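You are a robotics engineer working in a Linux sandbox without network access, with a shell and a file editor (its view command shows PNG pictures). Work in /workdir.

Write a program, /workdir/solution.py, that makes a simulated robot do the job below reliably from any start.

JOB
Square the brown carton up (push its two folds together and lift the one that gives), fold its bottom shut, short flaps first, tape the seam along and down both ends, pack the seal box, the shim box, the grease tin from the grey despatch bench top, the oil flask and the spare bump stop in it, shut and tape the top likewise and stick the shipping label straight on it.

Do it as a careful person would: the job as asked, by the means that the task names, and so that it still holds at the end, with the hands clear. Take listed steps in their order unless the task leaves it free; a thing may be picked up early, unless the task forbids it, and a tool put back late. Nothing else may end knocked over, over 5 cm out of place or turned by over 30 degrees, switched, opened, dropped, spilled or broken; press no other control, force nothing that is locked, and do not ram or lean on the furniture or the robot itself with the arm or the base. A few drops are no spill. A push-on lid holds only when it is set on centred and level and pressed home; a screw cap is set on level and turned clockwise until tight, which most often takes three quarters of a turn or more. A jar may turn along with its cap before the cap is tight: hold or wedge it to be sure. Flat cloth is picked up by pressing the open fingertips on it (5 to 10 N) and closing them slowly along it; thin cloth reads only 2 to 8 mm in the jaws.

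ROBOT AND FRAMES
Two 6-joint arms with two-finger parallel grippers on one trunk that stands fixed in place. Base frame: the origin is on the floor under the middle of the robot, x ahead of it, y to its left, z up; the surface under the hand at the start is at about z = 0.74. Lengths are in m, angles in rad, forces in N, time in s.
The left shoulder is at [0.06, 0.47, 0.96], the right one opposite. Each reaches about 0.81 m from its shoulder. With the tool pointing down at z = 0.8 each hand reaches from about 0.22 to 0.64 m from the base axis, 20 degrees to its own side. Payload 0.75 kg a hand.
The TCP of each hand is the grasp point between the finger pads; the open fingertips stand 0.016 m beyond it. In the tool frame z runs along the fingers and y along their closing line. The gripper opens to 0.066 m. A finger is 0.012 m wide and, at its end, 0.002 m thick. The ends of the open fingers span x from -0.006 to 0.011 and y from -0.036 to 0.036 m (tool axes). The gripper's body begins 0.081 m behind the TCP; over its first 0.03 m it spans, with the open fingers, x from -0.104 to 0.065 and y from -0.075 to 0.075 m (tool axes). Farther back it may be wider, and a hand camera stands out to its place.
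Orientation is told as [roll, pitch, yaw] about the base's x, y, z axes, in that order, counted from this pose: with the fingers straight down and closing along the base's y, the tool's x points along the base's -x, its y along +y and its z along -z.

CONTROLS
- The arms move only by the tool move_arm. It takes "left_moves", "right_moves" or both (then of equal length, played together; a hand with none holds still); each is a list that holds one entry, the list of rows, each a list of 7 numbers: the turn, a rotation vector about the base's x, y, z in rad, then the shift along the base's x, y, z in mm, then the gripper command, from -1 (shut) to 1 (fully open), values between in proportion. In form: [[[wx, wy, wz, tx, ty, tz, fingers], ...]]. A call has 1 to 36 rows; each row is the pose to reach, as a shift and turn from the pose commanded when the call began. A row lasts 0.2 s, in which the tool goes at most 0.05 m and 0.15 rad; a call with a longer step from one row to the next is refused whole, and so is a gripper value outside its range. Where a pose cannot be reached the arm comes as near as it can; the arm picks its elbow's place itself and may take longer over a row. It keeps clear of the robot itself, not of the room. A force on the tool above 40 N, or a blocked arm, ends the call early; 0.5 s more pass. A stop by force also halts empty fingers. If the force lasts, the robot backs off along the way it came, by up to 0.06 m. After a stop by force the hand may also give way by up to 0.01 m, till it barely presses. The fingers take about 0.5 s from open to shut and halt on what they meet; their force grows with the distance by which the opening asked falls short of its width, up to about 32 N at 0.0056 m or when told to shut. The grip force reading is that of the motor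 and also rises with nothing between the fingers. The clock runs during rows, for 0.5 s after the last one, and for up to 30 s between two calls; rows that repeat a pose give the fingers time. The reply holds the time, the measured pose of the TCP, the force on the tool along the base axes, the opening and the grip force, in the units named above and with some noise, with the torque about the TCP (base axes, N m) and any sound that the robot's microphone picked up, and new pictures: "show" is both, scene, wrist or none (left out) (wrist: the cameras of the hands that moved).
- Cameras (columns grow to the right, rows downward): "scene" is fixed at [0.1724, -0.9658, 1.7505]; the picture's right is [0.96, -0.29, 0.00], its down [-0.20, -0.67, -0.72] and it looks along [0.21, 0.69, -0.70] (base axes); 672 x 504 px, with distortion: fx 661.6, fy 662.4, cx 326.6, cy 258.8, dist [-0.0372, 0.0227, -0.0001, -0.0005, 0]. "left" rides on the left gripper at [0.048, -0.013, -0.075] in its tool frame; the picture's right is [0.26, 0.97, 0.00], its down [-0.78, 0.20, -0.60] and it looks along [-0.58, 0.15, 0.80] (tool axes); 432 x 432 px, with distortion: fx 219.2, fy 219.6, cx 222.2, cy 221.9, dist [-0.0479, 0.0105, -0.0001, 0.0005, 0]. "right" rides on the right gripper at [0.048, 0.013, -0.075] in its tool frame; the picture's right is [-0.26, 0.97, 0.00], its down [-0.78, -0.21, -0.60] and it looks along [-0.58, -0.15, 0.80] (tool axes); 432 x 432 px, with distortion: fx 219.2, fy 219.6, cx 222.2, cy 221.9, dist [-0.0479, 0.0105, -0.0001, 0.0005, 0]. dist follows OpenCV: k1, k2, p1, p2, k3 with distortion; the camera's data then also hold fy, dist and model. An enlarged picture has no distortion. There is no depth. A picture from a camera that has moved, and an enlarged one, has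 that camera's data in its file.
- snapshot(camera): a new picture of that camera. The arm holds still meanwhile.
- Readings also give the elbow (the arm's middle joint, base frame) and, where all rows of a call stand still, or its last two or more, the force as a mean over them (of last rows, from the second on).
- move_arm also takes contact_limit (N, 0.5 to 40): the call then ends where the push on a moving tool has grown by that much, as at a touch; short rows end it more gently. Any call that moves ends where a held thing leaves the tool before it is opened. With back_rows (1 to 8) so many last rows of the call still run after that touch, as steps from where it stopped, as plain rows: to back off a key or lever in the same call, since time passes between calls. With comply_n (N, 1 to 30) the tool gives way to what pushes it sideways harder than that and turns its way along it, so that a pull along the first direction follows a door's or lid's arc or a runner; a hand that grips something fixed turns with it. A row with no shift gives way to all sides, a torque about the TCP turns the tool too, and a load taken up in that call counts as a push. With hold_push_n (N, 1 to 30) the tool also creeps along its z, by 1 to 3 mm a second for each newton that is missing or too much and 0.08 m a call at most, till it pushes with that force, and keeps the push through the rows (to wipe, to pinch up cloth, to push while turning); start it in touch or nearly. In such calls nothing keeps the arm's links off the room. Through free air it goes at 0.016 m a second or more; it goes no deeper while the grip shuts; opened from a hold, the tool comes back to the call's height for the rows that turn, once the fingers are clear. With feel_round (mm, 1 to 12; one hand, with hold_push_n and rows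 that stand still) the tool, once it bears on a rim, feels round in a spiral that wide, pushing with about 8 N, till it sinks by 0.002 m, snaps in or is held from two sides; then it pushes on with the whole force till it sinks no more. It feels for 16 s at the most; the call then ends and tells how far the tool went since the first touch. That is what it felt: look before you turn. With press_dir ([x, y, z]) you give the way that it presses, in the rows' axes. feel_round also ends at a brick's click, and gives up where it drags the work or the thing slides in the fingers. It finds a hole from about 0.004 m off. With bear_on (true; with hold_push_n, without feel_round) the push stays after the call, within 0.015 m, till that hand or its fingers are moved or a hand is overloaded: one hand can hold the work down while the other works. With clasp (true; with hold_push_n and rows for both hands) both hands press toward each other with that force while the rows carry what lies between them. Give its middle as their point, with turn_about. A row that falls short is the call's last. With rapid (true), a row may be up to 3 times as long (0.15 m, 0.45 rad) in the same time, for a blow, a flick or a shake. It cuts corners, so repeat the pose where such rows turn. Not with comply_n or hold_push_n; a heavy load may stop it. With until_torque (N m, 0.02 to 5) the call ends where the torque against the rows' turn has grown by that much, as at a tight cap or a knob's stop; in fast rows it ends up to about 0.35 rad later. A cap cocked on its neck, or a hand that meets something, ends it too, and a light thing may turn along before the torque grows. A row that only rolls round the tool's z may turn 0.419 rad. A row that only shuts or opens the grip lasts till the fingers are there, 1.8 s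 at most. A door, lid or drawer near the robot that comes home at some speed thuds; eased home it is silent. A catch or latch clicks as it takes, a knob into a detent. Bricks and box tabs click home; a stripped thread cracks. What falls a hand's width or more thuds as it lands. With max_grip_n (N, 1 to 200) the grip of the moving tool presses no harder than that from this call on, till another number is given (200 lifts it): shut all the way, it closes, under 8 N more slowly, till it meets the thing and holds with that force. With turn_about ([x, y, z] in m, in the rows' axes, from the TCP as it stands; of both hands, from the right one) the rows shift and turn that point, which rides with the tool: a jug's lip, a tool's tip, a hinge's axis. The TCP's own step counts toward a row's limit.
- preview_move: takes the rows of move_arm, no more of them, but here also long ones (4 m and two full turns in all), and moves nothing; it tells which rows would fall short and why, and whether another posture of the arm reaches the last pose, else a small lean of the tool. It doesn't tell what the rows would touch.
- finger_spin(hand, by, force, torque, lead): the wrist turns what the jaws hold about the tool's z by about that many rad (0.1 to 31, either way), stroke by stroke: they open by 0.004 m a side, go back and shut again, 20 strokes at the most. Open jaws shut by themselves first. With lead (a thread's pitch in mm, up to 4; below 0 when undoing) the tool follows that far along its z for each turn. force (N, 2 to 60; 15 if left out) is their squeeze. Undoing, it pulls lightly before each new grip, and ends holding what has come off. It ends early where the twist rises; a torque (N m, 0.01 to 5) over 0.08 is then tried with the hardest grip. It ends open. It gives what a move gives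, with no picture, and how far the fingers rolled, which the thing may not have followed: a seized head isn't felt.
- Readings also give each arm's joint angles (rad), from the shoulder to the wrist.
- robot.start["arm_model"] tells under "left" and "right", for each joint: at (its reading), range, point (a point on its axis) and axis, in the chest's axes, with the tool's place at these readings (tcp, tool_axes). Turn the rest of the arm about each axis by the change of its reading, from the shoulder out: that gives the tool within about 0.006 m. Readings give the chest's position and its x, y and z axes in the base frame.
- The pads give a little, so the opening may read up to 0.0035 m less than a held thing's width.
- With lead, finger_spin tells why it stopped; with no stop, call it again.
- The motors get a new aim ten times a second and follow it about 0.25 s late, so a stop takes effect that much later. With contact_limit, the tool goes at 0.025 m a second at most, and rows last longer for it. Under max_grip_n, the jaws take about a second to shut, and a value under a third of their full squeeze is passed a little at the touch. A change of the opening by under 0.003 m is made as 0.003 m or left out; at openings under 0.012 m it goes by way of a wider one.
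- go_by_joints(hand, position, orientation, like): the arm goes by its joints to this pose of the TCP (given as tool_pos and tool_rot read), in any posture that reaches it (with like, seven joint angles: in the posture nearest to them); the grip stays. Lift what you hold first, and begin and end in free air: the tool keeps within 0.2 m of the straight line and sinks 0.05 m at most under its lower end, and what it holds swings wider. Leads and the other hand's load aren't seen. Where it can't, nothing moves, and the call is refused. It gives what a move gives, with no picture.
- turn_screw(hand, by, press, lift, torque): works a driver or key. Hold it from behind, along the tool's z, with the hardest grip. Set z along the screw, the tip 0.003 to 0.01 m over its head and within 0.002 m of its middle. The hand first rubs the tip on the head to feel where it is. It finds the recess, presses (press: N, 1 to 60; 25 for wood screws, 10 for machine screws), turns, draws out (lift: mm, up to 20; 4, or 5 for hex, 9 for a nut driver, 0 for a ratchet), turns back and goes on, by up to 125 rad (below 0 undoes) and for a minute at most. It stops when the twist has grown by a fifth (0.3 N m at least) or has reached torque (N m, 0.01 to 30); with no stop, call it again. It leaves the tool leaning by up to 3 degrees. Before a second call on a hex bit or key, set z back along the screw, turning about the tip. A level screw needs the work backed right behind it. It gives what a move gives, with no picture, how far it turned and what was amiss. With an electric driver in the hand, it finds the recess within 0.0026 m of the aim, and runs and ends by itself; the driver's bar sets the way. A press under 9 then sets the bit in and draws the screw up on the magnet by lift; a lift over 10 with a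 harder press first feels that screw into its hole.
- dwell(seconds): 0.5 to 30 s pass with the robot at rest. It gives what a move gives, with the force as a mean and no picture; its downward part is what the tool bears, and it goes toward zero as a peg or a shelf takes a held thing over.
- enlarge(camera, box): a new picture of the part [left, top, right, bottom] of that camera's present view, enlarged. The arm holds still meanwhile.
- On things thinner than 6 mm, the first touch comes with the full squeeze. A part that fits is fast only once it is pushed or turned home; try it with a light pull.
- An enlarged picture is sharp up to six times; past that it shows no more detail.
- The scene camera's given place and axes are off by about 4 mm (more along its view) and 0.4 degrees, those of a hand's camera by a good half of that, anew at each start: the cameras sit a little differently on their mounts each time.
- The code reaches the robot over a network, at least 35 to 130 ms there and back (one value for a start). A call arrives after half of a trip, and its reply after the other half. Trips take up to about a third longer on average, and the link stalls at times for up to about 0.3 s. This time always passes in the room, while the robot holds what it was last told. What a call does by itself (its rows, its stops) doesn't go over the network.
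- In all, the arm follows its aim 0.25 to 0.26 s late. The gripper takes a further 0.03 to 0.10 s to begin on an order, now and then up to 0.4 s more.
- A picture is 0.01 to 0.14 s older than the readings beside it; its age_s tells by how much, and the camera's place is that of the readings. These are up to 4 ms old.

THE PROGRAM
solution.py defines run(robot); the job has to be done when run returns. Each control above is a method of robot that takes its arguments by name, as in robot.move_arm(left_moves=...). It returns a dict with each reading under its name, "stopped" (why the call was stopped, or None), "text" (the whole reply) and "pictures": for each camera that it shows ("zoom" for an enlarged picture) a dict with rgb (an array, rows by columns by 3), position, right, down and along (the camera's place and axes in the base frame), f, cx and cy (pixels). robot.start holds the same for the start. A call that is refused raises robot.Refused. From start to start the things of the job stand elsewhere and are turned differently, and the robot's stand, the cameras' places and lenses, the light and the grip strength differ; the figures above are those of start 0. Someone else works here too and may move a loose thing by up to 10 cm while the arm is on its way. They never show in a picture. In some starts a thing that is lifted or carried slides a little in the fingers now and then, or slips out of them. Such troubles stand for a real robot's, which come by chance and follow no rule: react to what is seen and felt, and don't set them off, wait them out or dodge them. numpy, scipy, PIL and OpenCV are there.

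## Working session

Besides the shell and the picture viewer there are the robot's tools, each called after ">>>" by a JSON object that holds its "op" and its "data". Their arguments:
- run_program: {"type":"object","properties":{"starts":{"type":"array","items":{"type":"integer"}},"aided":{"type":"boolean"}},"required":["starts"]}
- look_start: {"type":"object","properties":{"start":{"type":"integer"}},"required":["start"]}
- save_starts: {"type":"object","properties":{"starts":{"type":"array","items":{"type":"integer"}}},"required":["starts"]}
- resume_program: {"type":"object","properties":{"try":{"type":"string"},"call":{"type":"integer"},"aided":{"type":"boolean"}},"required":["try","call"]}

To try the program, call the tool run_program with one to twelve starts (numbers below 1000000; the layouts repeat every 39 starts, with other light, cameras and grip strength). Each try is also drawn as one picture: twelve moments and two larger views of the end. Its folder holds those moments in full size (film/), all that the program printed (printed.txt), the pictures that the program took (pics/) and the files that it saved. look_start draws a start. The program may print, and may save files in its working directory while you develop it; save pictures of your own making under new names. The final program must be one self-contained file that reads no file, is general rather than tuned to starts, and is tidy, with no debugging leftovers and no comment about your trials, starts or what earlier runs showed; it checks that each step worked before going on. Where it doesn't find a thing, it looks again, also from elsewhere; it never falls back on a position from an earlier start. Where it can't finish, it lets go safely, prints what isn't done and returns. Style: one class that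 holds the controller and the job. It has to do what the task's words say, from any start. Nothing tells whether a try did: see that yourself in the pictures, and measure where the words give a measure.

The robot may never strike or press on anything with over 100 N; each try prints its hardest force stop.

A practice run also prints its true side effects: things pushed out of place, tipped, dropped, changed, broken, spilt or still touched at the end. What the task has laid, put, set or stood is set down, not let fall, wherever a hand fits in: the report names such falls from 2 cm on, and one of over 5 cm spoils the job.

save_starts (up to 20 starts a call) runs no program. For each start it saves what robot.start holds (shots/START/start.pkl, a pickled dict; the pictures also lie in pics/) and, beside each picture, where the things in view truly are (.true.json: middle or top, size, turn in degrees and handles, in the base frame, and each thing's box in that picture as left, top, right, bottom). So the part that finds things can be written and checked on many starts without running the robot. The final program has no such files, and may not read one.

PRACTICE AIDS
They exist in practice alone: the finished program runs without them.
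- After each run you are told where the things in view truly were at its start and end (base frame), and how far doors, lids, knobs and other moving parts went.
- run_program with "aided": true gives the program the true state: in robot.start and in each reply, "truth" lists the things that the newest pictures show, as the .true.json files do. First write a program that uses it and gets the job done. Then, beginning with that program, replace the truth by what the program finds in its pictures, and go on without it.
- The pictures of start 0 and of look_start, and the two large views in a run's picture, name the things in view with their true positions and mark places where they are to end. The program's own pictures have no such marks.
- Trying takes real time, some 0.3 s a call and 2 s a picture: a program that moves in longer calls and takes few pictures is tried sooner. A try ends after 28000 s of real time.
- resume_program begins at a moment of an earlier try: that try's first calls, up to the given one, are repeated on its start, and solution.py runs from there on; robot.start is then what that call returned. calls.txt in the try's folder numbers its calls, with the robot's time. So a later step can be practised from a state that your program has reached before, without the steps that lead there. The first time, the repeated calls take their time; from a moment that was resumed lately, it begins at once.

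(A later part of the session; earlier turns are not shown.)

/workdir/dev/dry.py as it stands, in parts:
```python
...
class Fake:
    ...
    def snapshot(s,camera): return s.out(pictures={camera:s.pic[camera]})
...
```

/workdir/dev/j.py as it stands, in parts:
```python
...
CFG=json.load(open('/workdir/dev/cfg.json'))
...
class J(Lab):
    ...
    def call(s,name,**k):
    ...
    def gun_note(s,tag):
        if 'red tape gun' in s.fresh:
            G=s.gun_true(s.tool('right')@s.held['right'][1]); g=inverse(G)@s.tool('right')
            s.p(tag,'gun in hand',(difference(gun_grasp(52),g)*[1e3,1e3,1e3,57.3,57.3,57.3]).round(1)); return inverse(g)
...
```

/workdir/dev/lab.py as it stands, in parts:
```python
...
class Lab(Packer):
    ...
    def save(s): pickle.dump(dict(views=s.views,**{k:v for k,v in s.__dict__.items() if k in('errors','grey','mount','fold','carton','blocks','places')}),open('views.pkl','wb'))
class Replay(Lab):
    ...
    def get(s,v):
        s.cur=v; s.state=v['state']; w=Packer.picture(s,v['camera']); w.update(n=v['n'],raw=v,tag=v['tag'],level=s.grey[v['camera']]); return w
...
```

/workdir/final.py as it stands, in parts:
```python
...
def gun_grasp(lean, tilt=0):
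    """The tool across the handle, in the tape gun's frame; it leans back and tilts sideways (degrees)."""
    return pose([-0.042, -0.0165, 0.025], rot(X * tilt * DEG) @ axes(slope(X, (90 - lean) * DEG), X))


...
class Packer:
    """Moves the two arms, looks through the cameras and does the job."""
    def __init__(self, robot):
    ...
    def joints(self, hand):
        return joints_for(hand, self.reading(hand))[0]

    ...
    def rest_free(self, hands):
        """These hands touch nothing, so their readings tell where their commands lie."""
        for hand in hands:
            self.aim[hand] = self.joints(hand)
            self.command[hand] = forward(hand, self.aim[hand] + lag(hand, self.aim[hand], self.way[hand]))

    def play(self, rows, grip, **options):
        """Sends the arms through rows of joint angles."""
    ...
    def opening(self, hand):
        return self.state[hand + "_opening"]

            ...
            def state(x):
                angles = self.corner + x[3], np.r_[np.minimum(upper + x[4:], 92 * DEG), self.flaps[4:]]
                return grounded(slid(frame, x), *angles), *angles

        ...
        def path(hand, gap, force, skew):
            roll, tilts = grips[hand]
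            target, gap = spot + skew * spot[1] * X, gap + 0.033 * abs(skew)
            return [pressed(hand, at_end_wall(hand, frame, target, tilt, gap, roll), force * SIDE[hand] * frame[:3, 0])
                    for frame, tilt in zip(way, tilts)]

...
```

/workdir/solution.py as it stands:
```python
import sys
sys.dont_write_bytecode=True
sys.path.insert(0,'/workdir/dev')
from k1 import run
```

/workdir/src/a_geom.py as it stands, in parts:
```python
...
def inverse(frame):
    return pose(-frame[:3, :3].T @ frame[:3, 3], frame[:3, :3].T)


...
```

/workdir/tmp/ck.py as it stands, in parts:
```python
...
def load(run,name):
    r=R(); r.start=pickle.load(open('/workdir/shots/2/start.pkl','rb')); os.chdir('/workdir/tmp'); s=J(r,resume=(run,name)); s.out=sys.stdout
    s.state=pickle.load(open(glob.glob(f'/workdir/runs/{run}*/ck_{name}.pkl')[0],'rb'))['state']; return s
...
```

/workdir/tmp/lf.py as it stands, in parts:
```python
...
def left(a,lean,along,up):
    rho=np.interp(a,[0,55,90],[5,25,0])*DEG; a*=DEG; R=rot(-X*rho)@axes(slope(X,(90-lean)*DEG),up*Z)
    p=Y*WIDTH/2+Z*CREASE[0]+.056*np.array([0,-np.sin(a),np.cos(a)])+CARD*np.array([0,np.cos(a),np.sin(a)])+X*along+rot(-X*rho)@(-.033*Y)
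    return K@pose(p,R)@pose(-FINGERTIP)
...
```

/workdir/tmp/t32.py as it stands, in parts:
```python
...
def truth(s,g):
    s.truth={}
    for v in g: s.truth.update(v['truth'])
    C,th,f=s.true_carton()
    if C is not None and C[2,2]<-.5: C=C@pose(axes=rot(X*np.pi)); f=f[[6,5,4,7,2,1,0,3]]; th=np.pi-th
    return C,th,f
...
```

View /workdir/tmp/m1.png

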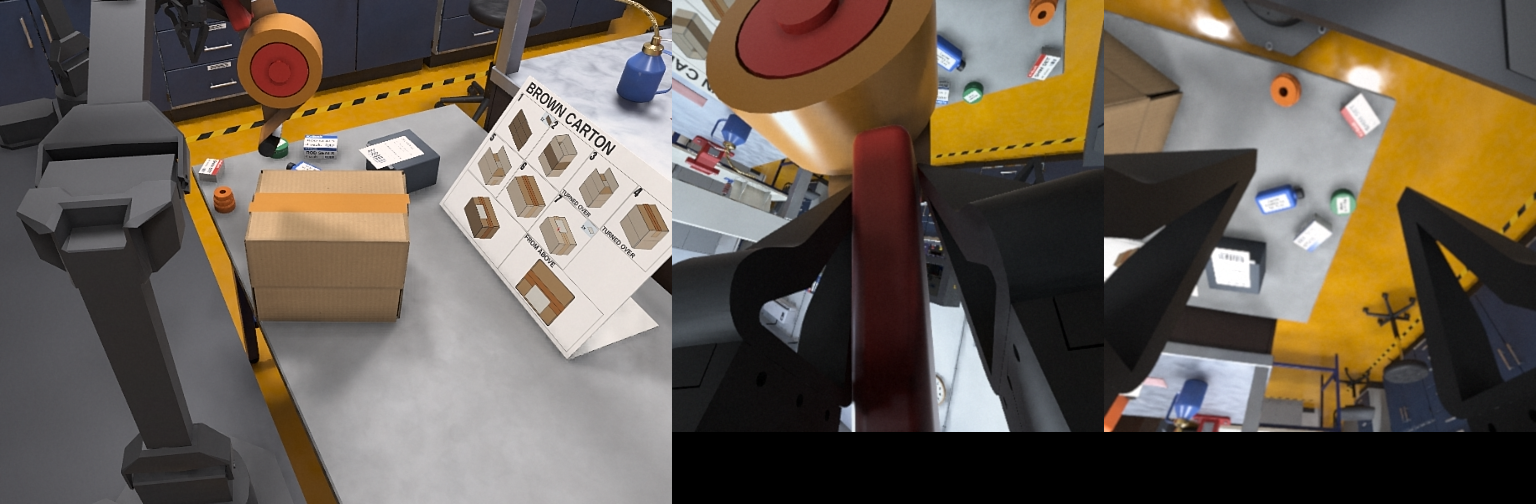

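>>> {"op": "resume_program", "data": {"try": "146_start40", "call": 510, "aided": true}}

```text
start 40: the program ran to its end; ended at 898 s after 3 calls; force stops 0; side effects: w kit oil was dropped, not set down; oil flask was let fall 16 cm into its place; picture: runs/149_start40/film.png
truly, at the start (base frame, m): brown carton middle [0.47, -0.115, 0.742], turned -90.0 degrees; seal box middle [0.458, 0.29, 0.756], turned 162.0 degrees; brown carton inside top [0.425, -0.115, 0.828], turned -90.0 degrees; shim box middle [0.424, 0.106, 0.751], turned -175.0 degrees; grease tin middle [0.337, 0.213, 0.753], turned -52.0 degrees; oil flask middle [0.44, 0.193, 0.755], turned -93.0 degrees; spare bump stop middle [0.54, 0.072, 0.76], turned 147.0 degrees; shipping label middle [0.625, 0.145, 0.815], turned -90.0 degrees; brown carton left bottom flap middle [0.38, -0.08, 0.749], turned to 0.0 degrees (shut 90.0, open 0.0); label feeder middle [0.651, 0.145, 0.777], turned -90.0 degrees; brown carton front bottom flap middle [0.376, -0.115, 0.742], turned to 0.0 degrees (shut 90.0, open 0.0); brown carton left wall middle [0.47, -0.08, 0.749], turned to 2.0 degrees (shut 90.0, open 0.0); brown carton back bottom flap middle [0.376, -0.285, 0.752], turned to 0.0 degrees (shut 90.0, open 0.0); brown carton right bottom flap middle [0.38, -0.32, 0.745], turned to -0.0 degrees (shut 90.0, open 0.0); brown carton back wall middle [0.47, -0.285, 0.752], turned to 178.0 degrees (shut 90.0, open 0.0); brown carton left top flap middle [0.56, -0.08, 0.749], turned to 0.0 degrees (shut 90.0, open 0.0)
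truly, at the end (base frame, m): brown carton middle [0.488, 0.021, 0.792], turned -79.0 degrees; seal box middle [0.358, -0.005, 0.762], turned 99.0 degrees; shim box middle [0.378, -0.086, 0.758], turned 100.0 degrees; oil flask middle [0.524, -0.016, 0.762], turned 102.0 degrees; spare bump stop middle [0.556, 0.265, 0.76], turned 103.0 degrees; shipping label middle [0.625, 0.145, 0.815], turned -90.0 degrees; brown carton front top flap middle [0.489, 0.021, 0.886], turned to -0.8 degrees (shut 90.0, open 0.0); brown carton back top flap middle [0.321, -0.019, 0.886], turned to 2.6 degrees (shut 90.0, open 0.0); brown carton right top flap middle [0.428, -0.119, 0.882], turned to 0.1 degrees (shut 90.0, open 0.0); brown carton left top flap middle [0.38, 0.12, 0.882], turned to 0.1 degrees (shut 90.0, open 0.0); brown carton right wall middle [0.427, -0.119, 0.792], turned to 87.7 degrees (shut 90.0, open 0.0); brown carton back wall middle [0.319, -0.02, 0.792], turned to 92.3 degrees (shut 90.0, open 0.0); brown carton left wall middle [0.38, 0.12, 0.792], turned to 87.7 degrees (shut 90.0, open 0.0); brown carton right bottom flap middle [0.417, -0.077, 0.746], turned to 89.9 degrees (shut 90.0, open 0.0); brown carton back bottom flap middle [0.361, -0.011, 0.742], turned to 90.2 degrees (shut 90.0, open 0.0); brown carton front bottom flap middle [0.446, 0.012, 0.742], turned to 90.2 degrees (shut 90.0, open 0.0)
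truly, parts that move: brown carton left bottom flap turns from 90 (shut) to 0 (open) degrees: 0 at the start, 0 to 145 on the way, 89.9 at the end; brown carton front bottom flap turns from 90 (shut) to 0 (open) degrees: 0 at the start, 0 to 90.3 on the way, 90.2 at the end; brown carton left wall turns from 90 (shut) to 0 (open) degrees: 2 at the start, 2 to 94.3 on the way, 87.7 at the end; brown carton back bottom flap turns from 90 (shut) to 0 (open) degrees: 0 at the start, 0 to 90.3 on the way, 90.2 at the end; brown carton right bottom flap turns from 90 (shut) to 0 (open) degrees: -0 at the start, -0 to 157.1 on the way, 89.9 at the end; brown carton back wall turns from 90 (shut) to 0 (open) degrees: 178 at the start, 45 to 178 on the way, 92.3 at the end; brown carton left top flap turns from 90 (shut) to 0 (open) degrees: 0 at the start, 0 to 0.1 on the way, 0.1 at the end; brown carton front top flap turns from 90 (shut) to 0 (open) degrees: 0 at the start, -1.9 to 1 on the way, -0.8 at the end
```

```bash
cd /workdir; cat runs/149_start40/log.txt | grep -v right_; ls runs/146_start40/pics | grep png | awk -F_ '$1>545 && $1<600' | tr '\n' ' '; python3 - <<'E'
from PIL import Image
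import glob
fs=sorted(glob.glob('/workdir/runs/149_start40/pics/*.png'))[-3:]
ims=[Image.open(f).convert('RGB') for f in fs if 'right' not in f]
import os
n=int(os.path.basename(fs[0])[:3]); print(n)
prev=[f for f in sorted(glob.glob('/workdir/runs/146_start40/pics/*left.png')) if int(os.path.basename(f)[:3])<n][-1:]
print(prev)
ims+= [Image.open(f).convert('RGB') for f in prev]
W=sum(i.width for i in ims); m=Image.new('RGB',(W,504)); x=0
for i in ims: m.paste(i,(x,0)); x+=i.width
m.save('/workdir/tmp/m1.png')
E
```

```text
time_s: 897.2
left_tool_pos: [0.4984, 0.0793, 1.0602]
left_tool_rot: [0.386, -0.407, -1.204]
left_force: [-3.1, 3.1, -2.0]
left_ft_torque: [-0.1, -0.19, -0.04]
left_opening: 0.0204
left_gripper_force: 0.0
left_joint angles: [0.796, 0.475, 0.0, 0.993, -0.22, 1.162, -0.293]
left_elbow: [0.1931, 0.3341, 1.1992]
left joints allow a turn about the tool's z of: [2.618, -3.316]
chest position: [0.0001, 0.0001, 0.9601]
chest axes: [[1.0, 0.0, 0.0], [0.0, 1.0, 0.0], [0.0, 0.0, 1.0]]
heard: thud
stopped in row 10 (left hand): the held thing left the tool; the commanded pose is now the measured one
scene {'name': 'oil flask', 'centre': [0.524, -0.016, 0.762], 'size': [0.094, 0.044, 0.03], 'yaw': 102.0, 'tilt': 90, 'foot_top_z': [0.74, 0.784]}
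right {'name': 'oil flask', 'centre': [0.524, -0.016, 0.762], 'size': [0.094, 0.044, 0.03], 'yaw': 102.0, 'tilt': 90, 'foot_top_z': [0.74, 0.784]}
left {'name': 'oil flask', 'centre': [0.524, -0.016, 0.762], 'size': [0.094, 0.044, 0.03], 'yaw': 102.0, 'tilt': 90, 'foot_top_z': [0.74, 0.784]}
548_left.png 556_left.png 558_right.png 559_scene.png 562_left.png 565_right.png 568_right.png 572_left.png 575_left.png 578_left.png 580_scene.png 583_left.png 586_left.png 589_left.png 592_left.png 595_left.png 598_left.png 563
['/workdir/runs/146_start40/pics/562_left.png']
```

View /workdir/tmp/m1.png

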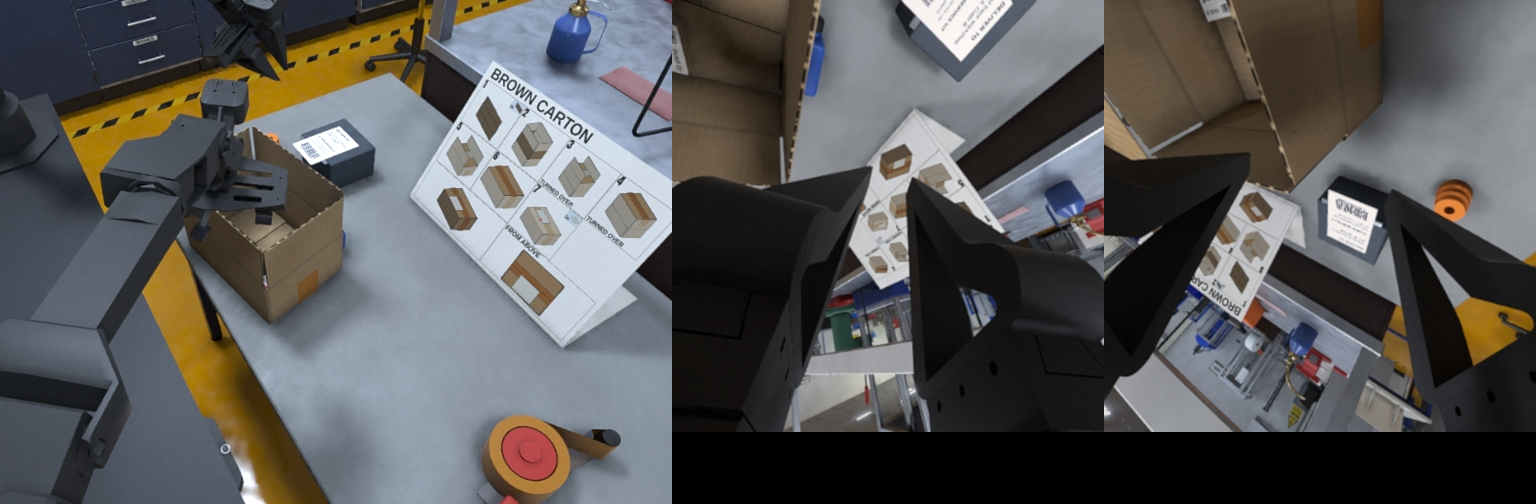

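```bash
cd /workdir; cat > dev/k1.py <<'E'
import numpy as np, pickle
def run(robot):
    out=open('log.txt','w')
    st=robot.start; keep=[st]
    print(st.get('text'),file=out)
    for c in ('left',):
        r=robot.snapshot(camera=c); keep.append(r)
        for t in r.get('truth',[]):
            if 'flask' in t['name']: print(c,t,file=out)
    pickle.dump(keep,open('keep.pkl','wb'))
    out.close()
E
python3 - <<'E'
from PIL import Image
import glob,os
fs=[f for f in sorted(glob.glob('/workdir/runs/146_start40/pics/*left.png')) if 530<int(os.path.basename(f)[:3])<557][-4:]
print(fs)
ims=[Image.open(f).convert('RGB') for f in fs]
W=sum(i.width for i in ims); m=Image.new('RGB',(W,432)); x=0
for i in ims: m.paste(i,(x,0)); x+=i.width
m.save('/workdir/tmp/m1.png')
E
```

```text
['/workdir/runs/146_start40/pics/541_left.png', '/workdir/runs/146_start40/pics/544_left.png', '/workdir/runs/146_start40/pics/548_left.png', '/workdir/runs/146_start40/pics/556_left.png']
```

View /workdir/tmp/m1.png

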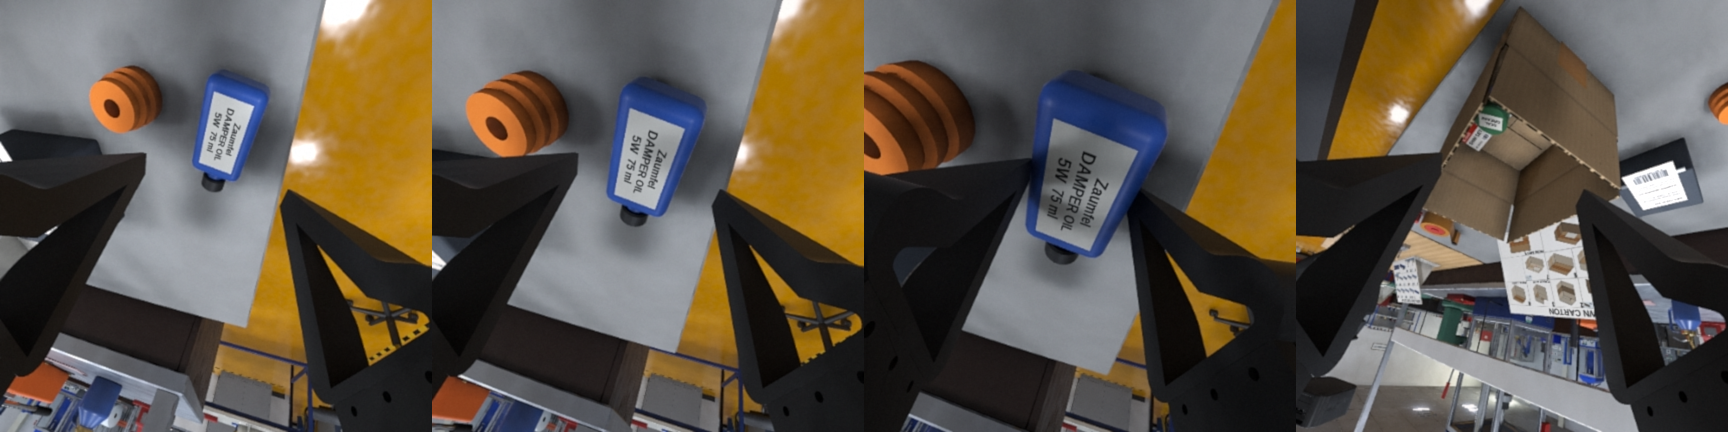

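>>> {"op": "resume_program", "data": {"try": "146_start40", "call": 509, "aided": true}}

```text
start 40: the program ran to its end; ended at 894 s after 1 calls; force stops 0; side effects: w kit oil is still touched; picture: runs/150_start40/film.png
truly, at the start (base frame, m): brown carton middle [0.47, -0.115, 0.742], turned -90.0 degrees; seal box middle [0.458, 0.29, 0.756], turned 162.0 degrees; brown carton inside top [0.425, -0.115, 0.828], turned -90.0 degrees; shim box middle [0.424, 0.106, 0.751], turned -175.0 degrees; grease tin middle [0.337, 0.213, 0.753], turned -52.0 degrees; oil flask middle [0.44, 0.193, 0.755], turned -93.0 degrees; spare bump stop middle [0.54, 0.072, 0.76], turned 147.0 degrees; shipping label middle [0.625, 0.145, 0.815], turned -90.0 degrees; brown carton left bottom flap middle [0.38, -0.08, 0.749], turned to 0.0 degrees (shut 90.0, open 0.0); label feeder middle [0.651, 0.145, 0.777], turned -90.0 degrees; brown carton front bottom flap middle [0.376, -0.115, 0.742], turned to 0.0 degrees (shut 90.0, open 0.0); brown carton left wall middle [0.47, -0.08, 0.749], turned to 2.0 degrees (shut 90.0, open 0.0); brown carton back bottom flap middle [0.376, -0.285, 0.752], turned to 0.0 degrees (shut 90.0, open 0.0); brown carton right bottom flap middle [0.38, -0.32, 0.745], turned to -0.0 degrees (shut 90.0, open 0.0); brown carton back wall middle [0.47, -0.285, 0.752], turned to 178.0 degrees (shut 90.0, open 0.0); brown carton left top flap middle [0.56, -0.08, 0.749], turned to 0.0 degrees (shut 90.0, open 0.0)
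truly, at the end (base frame, m): brown carton middle [0.488, 0.02, 0.792], turned -79.0 degrees; seal box middle [0.359, -0.004, 0.762], turned 99.0 degrees; shim box middle [0.378, -0.086, 0.758], turned 100.0 degrees; oil flask middle [0.579, 0.344, 0.823], turned -13.0 degrees; spare bump stop middle [0.556, 0.265, 0.76], turned 103.0 degrees; shipping label middle [0.625, 0.145, 0.815], turned -90.0 degrees; brown carton back top flap middle [0.321, -0.019, 0.886], turned to 2.6 degrees (shut 90.0, open 0.0); brown carton right top flap middle [0.428, -0.119, 0.882], turned to 0.1 degrees (shut 90.0, open 0.0); label feeder middle [0.651, 0.145, 0.777], turned -90.0 degrees; brown carton right wall middle [0.428, -0.119, 0.792], turned to 87.7 degrees (shut 90.0, open 0.0); brown carton back wall middle [0.319, -0.02, 0.792], turned to 92.3 degrees (shut 90.0, open 0.0); brown carton front top flap middle [0.489, 0.021, 0.886], turned to -0.8 degrees (shut 90.0, open 0.0); brown carton left top flap middle [0.38, 0.12, 0.882], turned to 0.1 degrees (shut 90.0, open 0.0); brown carton left wall middle [0.38, 0.12, 0.792], turned to 87.7 degrees (shut 90.0, open 0.0); brown carton right bottom flap middle [0.418, -0.077, 0.746], turned to 89.9 degrees (shut 90.0, open 0.0); brown carton left bottom flap middle [0.39, 0.078, 0.746], turned to 89.9 degrees (shut 90.0, open 0.0)
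truly, parts that move: brown carton left bottom flap turns from 90 (shut) to 0 (open) degrees: 0 at the start, 0 to 145 on the way, 89.9 at the end; brown carton front bottom flap turns from 90 (shut) to 0 (open) degrees: 0 at the start, 0 to 90.3 on the way, 90.2 at the end; brown carton left wall turns from 90 (shut) to 0 (open) degrees: 2 at the start, 2 to 94.3 on the way, 87.7 at the end; brown carton back bottom flap turns from 90 (shut) to 0 (open) degrees: 0 at the start, 0 to 90.3 on the way, 90.2 at the end; brown carton right bottom flap turns from 90 (shut) to 0 (open) degrees: -0 at the start, -0 to 157.1 on the way, 89.9 at the end; brown carton back wall turns from 90 (shut) to 0 (open) degrees: 178 at the start, 45 to 178 on the way, 92.3 at the end; brown carton left top flap turns from 90 (shut) to 0 (open) degrees: 0 at the start, 0 to 0.1 on the way, 0.1 at the end; brown carton front top flap turns from 90 (shut) to 0 (open) degrees: 0 at the start, -1.9 to 1 on the way, -0.8 at the end
```

```bash
cd /workdir; cp final.py solution.py; cat runs/150_start40/log.txt | grep -v right_; grep -l "left the tool" runs/*/printed.txt runs/*/log.txt 2>/dev/null | awk -F/ '{split($2,a,"_"); if (a[1]>=100) print}' | while read f; do echo $f; grep "left the tool" $f | cut -c1-150; done; ls runs/150_start40/pics
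```

```text
time_s: 893.9
left_tool_pos: [0.5734, 0.3475, 0.8368]
left_tool_rot: [-0.21, -0.128, -0.127]
left_force: [3.1, -0.9, -6.9]
left_ft_torque: [-0.07, -0.22, 0.06]
left_opening: 0.0456
left_gripper_force: 8.2
left_joint angles: [0.157, 0.656, 0.0, 1.367, 0.244, 1.0, -0.106]
left_elbow: [0.2871, 0.4341, 1.1612]
left joints allow a turn about the tool's z of: [2.967, -3.142]
chest position: [0.0001, 0.0001, 0.9601]
chest axes: [[1.0, 0.0, 0.0], [0.0, 1.0, 0.0], [0.0, 0.0, 1.0]]
left {'name': 'oil flask', 'centre': [0.579, 0.344, 0.823], 'size': [0.094, 0.044, 0.03], 'yaw': -13.0, 'tilt': 3, 'foot_top_z': [0.807, 0.84]}
runs/111_start23/printed.txt
At 852 s: a move was stopped (stopped in row 9 (left hand): the held thing left the tool; the commanded pose is now the measured one).
runs/124_start35/printed.txt
At 691 s: a move was stopped (stopped in row 5 (left hand): the held thing left the tool; the commanded pose is now the measured one).
runs/124_start60/printed.txt
At 755 s: a move was stopped (stopped in row 5 (left hand): the held thing left the tool; the commanded pose is now the measured one).
runs/125_start43/printed.txt
At 191 s: a move was stopped (stopped in row 5 (left hand): the held thing left the tool; the commanded pose is now the measured one).
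At 687 s: a move was stopped (stopped in row 28 (right hand): the held thing left the tool; the commanded pose is now the measured one).
runs/125_start44/printed.txt
At 1089 s: a move was stopped (stopped in row 4 (right hand): the held thing left the tool; the commanded pose is now the measured one).
runs/125_start52/printed.txt
At 791 s: a move was stopped (stopped in row 5 (left hand): the held thing left the tool; the commanded pose is now the measured one).
runs/125_start56/printed.txt
At 822 s: a move was stopped (stopped in row 5 (left hand): the held thing left the tool; the commanded pose is now the measured one).
runs/146_start40/printed.txt
At 779 s: a move was stopped (stopped in row 5 (left hand): the held thing left the tool; the commanded pose is now the measured one).
At 897 s: a move was stopped (stopped in row 10 (left hand): the held thing left the tool; the commanded pose is now the measured one).
runs/146_start41/printed.txt
At 545 s: a move was stopped (stopped in row 33 (right hand): the held thing left the tool; the commanded pose is now the measured one).
runs/105_start1/log.txt
[80 126] text stopped in row 5 (left hand): the held thing left the tool; the commanded pose is now the measured one
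[80 126] RECOVER a move was stopped (stopped in row 5 (left hand): the held thing left the tool; the commanded pose is now the measured one) ['park', 
runs/105_start14/log.txt
[674 1180] text heard: thud stopped in row 5 (right hand): the held thing left the tool; the commanded pose is now the measured one
[674 1180] RECOVER a move was stopped (stopped in row 5 (right hand): the held thing left the tool; the commanded pose is now the measured one) ['seal
runs/105_start3/log.txt
[394 663] text stopped in row 4 (right hand): the held thing left the tool; the commanded pose is now the measured one
[394 663] RECOVER a move was stopped (stopped in row 4 (right hand): the held thing left the tool; the commanded pose is now the measured one) ['seal'
runs/105_start9/log.txt
[518 901] text stopped in row 5 (left hand): the held thing left the tool; the commanded pose is now the measured one
[518 901] RECOVER a move was stopped (stopped in row 5 (left hand): the held thing left the tool; the commanded pose is now the measured one) ['attemp
[569 976] text stopped in row 5 (left hand): the held thing left the tool; the commanded pose is now the measured one
[569 976] RECOVER a move was stopped (stopped in row 5 (left hand): the held thing left the tool; the commanded pose is now the measured one) ['attemp
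runs/107_start15/log.txt
[81 141] RECOVER row 5 (left hand): the held thing left the tool ['attempt', 'park', 'take_item', 'move', 'play']
runs/108_start10/log.txt
[83 146] RECOVER row 5 (left hand): the held thing left the tool ['attempt', 'park', 'take_item', 'move', 'play']
runs/108_start4/log.txt
[123 186] RECOVER row 5 (left hand): the held thing left the tool ['attempt', 'park', 'take_item', 'move', 'play']
runs/108_start5/log.txt
[511 879] RECOVER row 4 (left hand): the held thing left the tool ['attempt', 'pack', 'travel', 'swing', 'play']
runs/109_start15/log.txt
[577 1029] RECOVER row 4 (right hand): the held thing left the tool ['attempt', 'seal', 'take_gun', 'move', 'play']
runs/109_start4/log.txt
[639 1092] RECOVER row 7 (right hand): the held thing left the tool ['attempt', 'seal', 'take_gun', 'move', 'play']
runs/123_start25/log.txt
[309 549] RECOVER row 5 (right hand): the held thing left the tool ['attempt', 'seal', 'take_gun', 'move', 'play']
runs/131_start43/log.txt
[64 687] a move was stopped (stopped in row 25 (right hand): the held thing left the tool; the commanded pose is now the measured one)
runs/132_start43/log.txt
[65 688] a move was stopped (stopped in row 30 (right hand): the held thing left the tool; the commanded pose is now the measured one)
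runs/147_start41/log.txt
stopped in row 33 (right hand): the held thing left the tool; the commanded pose is now the measured one
runs/149_start40/log.txt
stopped in row 10 (left hand): the held thing left the tool; the commanded pose is now the measured one
561_left.json
561_left.png
```

```bash
cd /workdir; sed -n 1,62p dev/j.py; sed -n 1,200p dev/lab.py
```

```text
from lab import *
import traceback,functools
CFG=json.load(open('/workdir/dev/cfg.json'))
TN={'label':'shipping label','tape gun':'red tape gun'}
def where(e): return [f'{x.name}' for x in traceback.extract_tb(e.__traceback__) if '_cls' in x.filename][-5:]
class J(Lab):
    verbose=False
    def call(s,name,**k):
        r=Packer.call(s,name,**k); s.n+=1; s.take(r); s.raw=r
        ex=[l[:200] for l in r['text'].split('\n') if not l.startswith(('time_s','left_','right_','chest','left joints','right joints','taken','stops so')) and name!='enlarge']
        if ex and not r.get('stopped'): s.p('text',*ex)
        if name=='move_arm':
            F={h:np.linalg.norm(r[h+'_force']) for h in SIDE}
            who=['',*[x.name for x in traceback.extract_stack() if '_cls' in x.filename and x.name not in('move','play','swing','roll','call','<lambda>')]][-1]
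            if (s.verbose and who!='travel') or max(F.values())>30: s.st(' ',who,f'{s.span():.4f}')
            if who in CFG.get('film',[]): s.film()
            if who in CFG.get('wrist',[]): s.tag=who; s.picture('left'); s.tag=''
        return r
    def move(s,**k):
        who=['',*[x.name for x in traceback.extract_stack() if '_cls' in x.filename and x.name not in('roll',)]][-1]
        P={h:np.reshape(k[h],(-1,4,4)) for h in SIDE if h in k}; n=max([1]+[len(p) for p in P.values()]); st=CFG.get('split',{}).get(who)
        if not st or n==1: return super().move(**k)
        for i in range(0,n,st): super().move(**{**k,**{h:p[i:i+st] for h,p in P.items()},'free':k.get('free',()) if i+st>=n else ()})
    def film(s):
        P=s.carton[:3,3]; r=CFG.get('r',.24); keep=dict(s.state); s.truth={}
        if not hasattr(s,'sc'): s.sc={k:v for k,v in s.robot.snapshot(camera='scene')['pictures']['scene'].items() if k not in('rgb','truth')}; s.n+=1
        q=apply(inverse(camera_pose(s.sc)),P); u=q[:2]/q[2]*s.sc['f']+[s.sc['cx'],s.sc['cy']]; w=r/q[2]*s.sc['f']; u=np.clip(u,w,[672-w,504-w])
        s.call('enlarge',camera='scene',box=[int(a) for a in np.r_[u-w,u+w]]); C,th,f=s.tell('   film',())
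        if C is not None: s.p('      tips',*[(apply(inverse(C)@s.tool(h),FINGERTIP)*1e3).round(0) for h in SIDE])
    def locate(s,*a,**k):
        before=s.carton; s.truth={k:v for k,v in s.truth.items() if not any(w in k for w in('wall','flap','carton'))}; s.tag='locate'
        try: super().locate(*a,**k)
        finally:
            C,th,f=s.true_carton(); s.tag=''
            if C is not None:
                if C[:3,2]@s.carton[:3,2]<0: C=C@pose(axes=rot(X*np.pi)); f=f[[6,5,4,7,2,1,0,3]]; th=np.pi-th
                d=difference(C,s.carton)*[1e3,1e3,1e3,57.3,57.3,57.3]; m=difference(before,s.carton)*[1e3,1e3,1e3,57.3,57.3,57.3]
                s.p('locate',s.carton[:2,3],f'{bearing(s.carton[:,0])/DEG:.0f} err',d.round(0)[[0,1,2,5]],'moved',m.round(0)[[0,1,5]],f'th {s.corner/DEG:.0f}/{th/DEG:.0f}',(s.flaps[:4]/DEG).round(0).astype(int),(f/DEG).round(0).astype(int))
        s.p(f'  share {LAST[0]:.2f}')
    def find_near(s,name,views,*a,**k):
        P=super().find_near(name,views,*a,**k); t=s.truth.get(TN.get(name,name))
        if P is None: s.p('find',name,'NONE',t and t['centre'])
        elif t: s.p('find',name,P[:2,3],f'{bearing(P[:,0])/DEG:.0f} err',((P[:2,3]-t['centre'][:2])*1e3).round(0),f"{wrap(bearing(P[:,0])/DEG-t['yaw']-90*(name=='label'),180):.0f}" if 'tin' not in name and 'bump' not in name else '',f"tilt {t['tilt']}" if t['tilt'] else '')
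        return P
    gun_home=None; upset=barred=jammed=False; misses=[]; fold_pushes=cycle(CFG.get("pushes",(16,19,14,22)))
    def note_trouble(s,e):
        s.p('RECOVER',str(e).replace('a move was stopped (stopped in ','').replace('; the commanded pose is now the measured one)','').replace('(the readings are from after the stop)',''),where(e)); s.st(); s.upset=True
        d={k:v for k,v in s.__dict__.items() if k not in NOSAVE and not callable(v)}; d['state']={k:v for k,v in s.state.items() if k!='pictures'}; pickle.dump(d,open(f'ck_t{s.n}.pkl','wb'))
        s.count=getattr(s,'count',0)+1
        if CFG.get('fatal') and s.count>=CFG['fatal']: raise KeyboardInterrupt
    def plan(s):
        t=time.time(); super().plan(); f=lambda P:f'({P[0,3]:.2f},{P[1,3]:.2f},{bearing(P[:,0])/DEG:.0f})'
        s.p('plan',f(s.fold_place),f(s.work_place),f(s.pack_place),f'slide {s.slide} t{time.time()-t:.0f} edges {s.near_edge:.2f} {s.left_edge:.2f} fit',[round(s.misfit(w(p),("label","tape gun","board","stand"))*1e3) for w,p in ((partial(squaring,slide=s.slide),s.fold_place),(taping,s.work_place),(packing,s.pack_place))])
    def set_down(s,hand,place):
        s.p('set_down',hand,s.held[hand][0],place[:2,3]); return super().set_down(hand,place)
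    def release(s,hand,*a):
        n=s.held[hand][0]
        if n in SLOTS and not a and 'carton' in s.blocks and s.tool(hand)[2,3]<.85 and s.flaps[4]>1:
            s.truth.pop(n,0); s.call('snapshot',camera='left'); t=s.truth.get(n)
            if t: s.p('DROP',n[:4],f"{(t['centre'][2]-TABLE-.0075-SLOTS[n][0][2]-THINGS[n][2]/2)*1e3:.0f} t{t['tilt']:.0f} e{s.offset(hand)[2]*1e3:.0f}")
        return super().release(hand,*a)
    def gun_true(s,guess):
"""dev wrapper round src/*: logging, truth, checkpoints"""
from scipy.optimize import least_squares
import glob,pickle,os,sys,json,time
for _f in sorted(glob.glob('/workdir/src/*.py')):
    if os.path.basename(_f)[0] in 'ab': exec(compile(open(_f).read(),_f,'exec'))
_fs=[f for f in sorted(glob.glob('/workdir/src/*.py')) if os.path.basename(f)[0] not in 'abz']
_t=''.join(open(f).read() for f in _fs); open('/workdir/tmp/_cls.py','w').write(_t); exec(compile(_t,'/workdir/tmp/_cls.py','exec'))
_fit=fit_shape; LAST=[0]
def fit_shape(*a):
    r=_fit(*a); LAST[0]=r[1]; return r
np.set_printoptions(precision=3,suppress=True,linewidth=200)
WALLS=('front','right','back','left')
NOSAVE=('fold_pushes','robot','out','views','raw')
def feet(s):
    for hand in SIDE: s.blocks[hand + " foot"] = pose(shoulder(hand) - 0.13 * Z), [0.104, 0.062, 0.055]
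class Lab(Packer):
    def __init__(s,robot,resume=None):
        s.robot=robot; s.out=open('log.txt','w'); s.views=[]
        if resume:
            s.__dict__.update(pickle.load(open(glob.glob(f'/workdir/runs/{resume[0]}/ck_{resume[1]}.pkl')[0],'rb'))); s.state.update(robot.start); s.postures=[getattr(s,"carton",None)]; feet(s); return
        super().__init__(robot); s.n=0; s.truth={}; s.true_flaps=np.zeros(8); s.take(robot.start)
    def dry(s): return 'Fake' in str(s.robot)
    def p(s,*a): print(f'[{s.n} {s.state.get("time_s"):.0f}]',*a,file=s.out,flush=True)
    def take(s,r):
        s.fresh={t['name'].replace('brown carton ','').replace('brown ',''):t for t in r.get('truth',[]) or []}; s.truth.update(s.fresh)
    def call(s,name,**k):
        r=super().call(name,**k); s.n+=1; s.take(r); s.raw=r
        ex=[l[:160] for l in r['text'].split('\n') if not l.startswith(('time_s','left_','right_','chest','left joints','right joints','taken','stops so')) and name!='enlarge']
        if ex: s.p('text',ex)
        return r
    def picture(s,camera,box=None):
        v=super().picture(camera,box); v['n']=s.n
        s.views.append(dict(n=s.n,camera=camera,box=box,picture=next(iter(s.raw['pictures'].values())),state={k:a for k,a in s.state.items() if k not in('pictures','text','truth')},truth=s.fresh,tag=getattr(s,'tag',''))); return v
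    def st(s,*a,hands=SIDE):
        s.p(*a,*[f"{h[0].upper()} {s.tool(h)[:3,3]} e{((s.tool(h)-s.goal[h])[:3,3]*1e3).round(0)} F{np.round(s.state[h+'_force']).astype(int)} o{s.state[h+'_opening']:.4f}" for h in hands])
    def true_carton(s):
        """frame with z to the bottom flaps, corner angle, flaps (bottom, top)"""
        T=s.truth; th=[T[w]['now'] if w!='back wall' else 180-T[w]['now'] for w in('left wall','right wall','back wall') if w in T]; th=np.mean(th)*DEG if th else np.pi/2
        names=['carton','right wall','back wall','left wall']+[f'{w} {e} flap' for e in('bottom','top') for w in WALLS]
        for k,n in enumerate(names[4:]):
            if n in T: s.true_flaps[k]=T[n]['now']*DEG
        M=carton_panels(np.eye(4),th,s.true_flaps)[0]; K=[k for k,n in enumerate(names) if n in T]
        if len(K)<3: return None,th,s.true_flaps
        A=M[K]; B=np.array([T[names[k]]['centre'] for k in K]); R=Rotation.align_vectors(B-B.mean(0),A-A.mean(0))[0].as_matrix()
        return pose(B.mean(0)-R@A.mean(0),R),th,s.true_flaps.copy()
    def tell(s,tag='',cams=('scene',)):
        if cams: s.truth={}
        for c in cams: s.picture(c)
        C,th,f=s.true_carton(); T=s.truth; fl=' '.join(e[0]+'['+' '.join(f"{T[f'{w} {e} flap']['now']:.0f}" if f'{w} {e} flap' in T else '?' for w in WALLS)+']' for e in('bottom','top'))
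        s.p(tag,*(() if C is None else ('TRUE',C[:3,3],f'{bearing(C[:3,0])/DEG:.1f}','z',C[:3,2].round(2))),f'th{th/DEG:.0f}',fl); return C,th,f
    def ck(s,name,*a):
        s.call('dwell',seconds=0.5); d={k:v for k,v in s.__dict__.items() if k not in NOSAVE}; d['state']={k:v for k,v in s.state.items() if k!='pictures'}
        pickle.dump(d,open(f'ck_{name}.pkl','wb')); s.p('CK',name,s.n,*a)
    def save(s): pickle.dump(dict(views=s.views,**{k:v for k,v in s.__dict__.items() if k in('errors','grey','mount','fold','carton','blocks','places')}),open('views.pkl','wb'))
class Replay(Lab):
    """offline access to the pictures of a run"""
    def __init__(s,run):
        s.dir=glob.glob(f'/workdir/runs/{run}')[0]; d=pickle.load(open(s.dir+'/views.pkl','rb')); s.saved=d.pop('views'); s.__dict__.update(d); s.n=0; s.out=sys.stdout; s.truth={}; s.true_flaps=np.zeros(8)
        for v in s.saved: s.truth.update(v['truth'])
    def call(s,name,**k): return dict(pictures={'x':s.cur['picture']})
    def get(s,v):
        s.cur=v; s.state=v['state']; w=Packer.picture(s,v['camera']); w.update(n=v['n'],raw=v,tag=v['tag'],level=s.grey[v['camera']]); return w
def rgb_of(view):
    p=view['raw']['picture']; L=view['lens']
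    return cv2.undistort(p['rgb'],L+np.diag([0,p['fy']-p['f'],0]),np.array(p['dist'],float),None,L) if 'dist' in p else p['rgb'].copy()
def sheet(ims,cols,path='/workdir/tmp/m1.png',scale=1.):
    ims=[cv2.resize(i,None,fx=scale,fy=scale,interpolation=cv2.INTER_AREA) for i in ims]
    h=max(i.shape[0] for i in ims); w=max(i.shape[1] for i in ims); M=np.zeros((h*-(-len(ims)//cols),w*cols,3),np.uint8)
    for k,i in enumerate(ims): M[k//cols*h:k//cols*h+i.shape[0],k%cols*w:k%cols*w+i.shape[1]]=i if i.ndim==3 else i[...,None]
    cv2.imwrite(path,M[...,::-1])
def overlay(s,view,boxes):
    im=rgb_of(view); im[view['known']<.5]=im[view['known']<.5]//2+np.uint8([0,0,70])
    if boxes is not None:
        w,sp,px,n=outline(view,s.eye(view),boxes); o=warm_edges(view,px,n,2.)
        for u,k in zip(px,o): cv2.circle(im,np.round(u).astype(int).tolist(),1,(0,255,0) if np.isfinite(k) else (255,0,255),-1)
    return im
```

```bash
cd /workdir; cat > dev/k2.py <<'E'
from j import *
def run(robot):
    st=dict(robot.start); pics=pickle.load(open('/workdir/shots/2/start.pkl','rb'))['pictures']
    class R: pass
    r=R(); r.start={**st,'pictures':pics}
    s=J.__new__(J); s.out=open('log.txt','w'); s.views=[]; s.n=0; s.truth={}; Packer.__init__(s,r); s.robot=robot; s.grip['right']=-1
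    s.held['right']='tape gun',inverse(gun_grasp(53))
    def note(tag):
        s.call('snapshot',camera='right'); s.gun_note(tag); s.p(s.opening('right'),s.state['right_gripper_force'],s.joints('right'))
    a=s.aim['right'].copy(); b=np.array([-0.68,0.051,1.665,0.6,1.1,1.98]); N=CFG.get('N',34)
    try:
        note('start')
        if CFG.get('wait'): s.call('dwell',seconds=CFG['wait']); note('waited')
        for k in range(CFG.get('times',3)):
            for p,q in ((a,b),(b,a)):
                s.play({'right':[*np.linspace(p,q,N)[1:],q]},None); s.rest_free(['right']); note(f'swing{k}')
    except Trouble as e: s.p(e); s.call('snapshot',camera='right'); s.p(s.truth.get('red tape gun'),s.joints('right'))
    except Exception: s.p(traceback.format_exc()[-1500:])
E
./cfg.sh '{"N":34,"times":3}'; ./mk.sh k2; grep -n "def joints_for" -A25 src/a_geom.py | head -50
```

```text
231:def joints_for(hand, frame, near=np.zeros(6)):
232-    """Joint angles for a tool pose that follow on from near, and their margin (below 0: out of reach).
233-
234-    The wrist is always bent the same way, so that it never has to pass through straight.
235-    """
236-    sign = -SIDE[hand]
237-    wrist = frame[:3, 3] - 0.2 * frame[:3, 2] - shoulder(hand)
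238-    upper, crook, reach = np.hypot(0.06, 0.3), np.arctan2(0.06, 0.3), np.linalg.norm(wrist)
239-    bend = np.arccos(np.clip((reach**2 - upper**2 - 0.09) / (0.6 * upper), -1, 1))
240-    lean = np.arctan2(np.hypot(*wrist[:2]), wrist[2]) - np.arctan2(0.3 * np.sin(bend), upper + 0.3 * np.cos(bend))
241-    rest = (rot(Z * bearing(wrist)) @ rot(Y * (lean + bend))).T @ frame[:3, :3]
242-    joints = np.array([sign * bearing(wrist), lean - crook, bend + crook, sign * bearing(rest[:, 2]),
243-                       np.arccos(np.clip(rest[2, 2], -1, 1)), sign * bearing(rest[2] * [-1, 1, 0])])
244-    joints[[3, 5]] = near[[3, 5]] + wrap(joints[[3, 5]] - near[[3, 5]])
245-    return joints, min((joints - JOINT_LOW).min(), (JOINT_HIGH - joints).min(), 10 * (0.603 - reach))
246-
247-
248-def pressed(hand, frame, force, point=FINGERTIP):
249-    """The pose to aim at so that the soft arm, held up at frame, pushes with this force at a point of the tool."""
250-    joints = joints_for(hand, frame)[0]
251-    levers = [apply(forward(hand, joints + step), point) - apply(frame, point) for step in 1e-4 * np.eye(6)]
252-    return forward(hand, joints + np.array(levers) @ force / 1e-4 / STIFFNESS)
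253-
254-
255-def leaned(hand, frame):
256-    """The pose, leaned about its TCP as far as the arm's length asks, or to keep the wrist bent."""
```

>>> {"op": "resume_program", "data": {"try": "146_start41", "call": 288, "aided": true}}

```text
start 41: the program ran to its end; ended at 583 s after 13 calls; force stops 0; side effects: w gun is still touched; picture: runs/151_start41/film.png
truly, at the start (base frame, m): brown carton middle [0.467, -0.152, 0.742], turned -82.0 degrees; seal box middle [0.264, -0.027, 0.756], turned -80.0 degrees; brown carton inside top [0.423, -0.158, 0.828], turned -82.0 degrees; shim box middle [0.372, 0.038, 0.751], turned -115.0 degrees; grease tin middle [0.492, 0.081, 0.753], turned 123.0 degrees; oil flask middle [0.451, 0.197, 0.755], turned 121.0 degrees; spare bump stop middle [0.304, 0.198, 0.76], turned -138.0 degrees; shipping label middle [0.616, 0.122, 0.815], turned -86.0 degrees; brown carton left bottom flap middle [0.373, -0.13, 0.749], turned to 0.0 degrees (shut 90.0, open 0.0); brown carton front bottom flap middle [0.374, -0.165, 0.742], turned to 0.0 degrees (shut 90.0, open 0.0); brown carton left wall middle [0.462, -0.117, 0.749], turned to 2.0 degrees (shut 90.0, open 0.0); brown carton back bottom flap middle [0.397, -0.333, 0.752], turned to 0.0 degrees (shut 90.0, open 0.0); brown carton left top flap middle [0.551, -0.105, 0.749], turned to 0.0 degrees (shut 90.0, open 0.0); brown carton back wall middle [0.49, -0.321, 0.752], turned to 178.0 degrees (shut 90.0, open 0.0); brown carton front top flap middle [0.56, -0.139, 0.742], turned to 0.0 degrees (shut 90.0, open 0.0); brown carton right bottom flap middle [0.406, -0.368, 0.745], turned to -0.0 degrees (shut 90.0, open 0.0)
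truly, at the end (base frame, m): brown carton middle [0.336, -0.187, 0.876], turned -24.0 degrees; seal box middle [0.521, 0.279, 0.756], turned -26.0 degrees; brown carton inside top [0.372, -0.108, 0.921], turned -24.0 degrees; shim box middle [0.267, 0.297, 0.751], turned -125.0 degrees; grease tin middle [0.428, 0.319, 0.753], turned -159.0 degrees; oil flask middle [0.451, 0.197, 0.755], turned 121.0 degrees; spare bump stop middle [0.261, 0.177, 0.76], turned 69.0 degrees; shipping label middle [0.616, 0.122, 0.815], turned -86.0 degrees; red tape gun middle [0.297, -0.078, 1.207], turned -25.0 degrees; brown carton left bottom flap middle [0.302, -0.079, 0.923], turned to 90.9 degrees (shut 90.0, open 0.0); brown carton front bottom flap middle [0.354, -0.148, 0.927], turned to 90.3 degrees (shut 90.0, open 0.0); brown carton back bottom flap middle [0.395, -0.071, 0.927], turned to 90.4 degrees (shut 90.0, open 0.0); brown carton left wall middle [0.264, -0.06, 0.876], turned to 87.8 degrees (shut 90.0, open 0.0); brown carton back wall middle [0.413, -0.032, 0.876], turned to 92.2 degrees (shut 90.0, open 0.0); brown carton right bottom flap middle [0.447, -0.14, 0.92], turned to 95.0 degrees (shut 90.0, open 0.0); brown carton left top flap middle [0.264, -0.06, 0.787], turned to 0.0 degrees (shut 90.0, open 0.0)
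truly, parts that move: brown carton left bottom flap turns from 90 (shut) to 0 (open) degrees: 0 at the start, 0 to 90.9 on the way, 90.9 at the end; brown carton front bottom flap turns from 90 (shut) to 0 (open) degrees: 0 at the start, 0 to 90.3 on the way, 90.3 at the end; brown carton left wall turns from 90 (shut) to 0 (open) degrees: 2 at the start, 2 to 87.8 on the way, 87.8 at the end; brown carton back bottom flap turns from 90 (shut) to 0 (open) degrees: 0 at the start, 0 to 90.4 on the way, 90.4 at the end; brown carton left top flap turns from 90 (shut) to 0 (open) degrees: 0 at the start, 0 to 0 on the way, 0 at the end; brown carton back wall turns from 90 (shut) to 0 (open) degrees: 178 at the start, 92.2 to 178 on the way, 92.2 at the end; brown carton front top flap turns from 90 (shut) to 0 (open) degrees: 0 at the start, 0 to 0 on the way, 0 at the end; brown carton right bottom flap turns from 90 (shut) to 0 (open) degrees: -0 at the start, -0 to 95 on the way, 95 at the end
```

```bash
cd /workdir; cat runs/151_start41/log.txt
```

```text
[1 538] start gun in hand [-4.   6.1  3.3 -0.5 -3.3  8.3]
[1 538] 0.0231 23.1 [ 1.256  0.041  1.091 -0.418  1.396 -0.135]
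[3 545] swing0 gun in hand [-3.   5.6 -2.  -3.   0.9  3.7]
[3 545] 0.0218 23.0 [-0.678  0.061  1.664  0.589  1.11   1.977]
[5 553] swing0 gun in hand [-3.9  7.5  3.5 -0.9 -2.7  3.1]
[5 553] 0.0218 23.1 [ 1.252  0.071  0.995 -0.408  1.468 -0.15 ]
[7 560] swing1 gun in hand [-2.3  6.5 -1.8 -1.4  0.3  3.9]
[7 560] 0.0218 23.0 [-0.666  0.064  1.687  0.596  1.074  1.957]
[9 568] swing1 gun in hand [-4.6  7.1  2.9  0.  -2.9  2.8]
[9 568] 0.0218 22.3 [ 1.257  0.067  0.993 -0.404  1.475 -0.143]
[11 575] swing2 gun in hand [-2.8  6.2 -2.  -0.8  0.4  3.9]
[11 575] 0.0218 23.0 [-0.67   0.068  1.681  0.602  1.083  1.947]
[13 583] swing2 gun in hand [-4.4  7.6  3.3 -1.4 -3.   3.1]
[13 583] 0.0218 23.7 [ 1.257  0.062  1.02  -0.41   1.453 -0.134]
```

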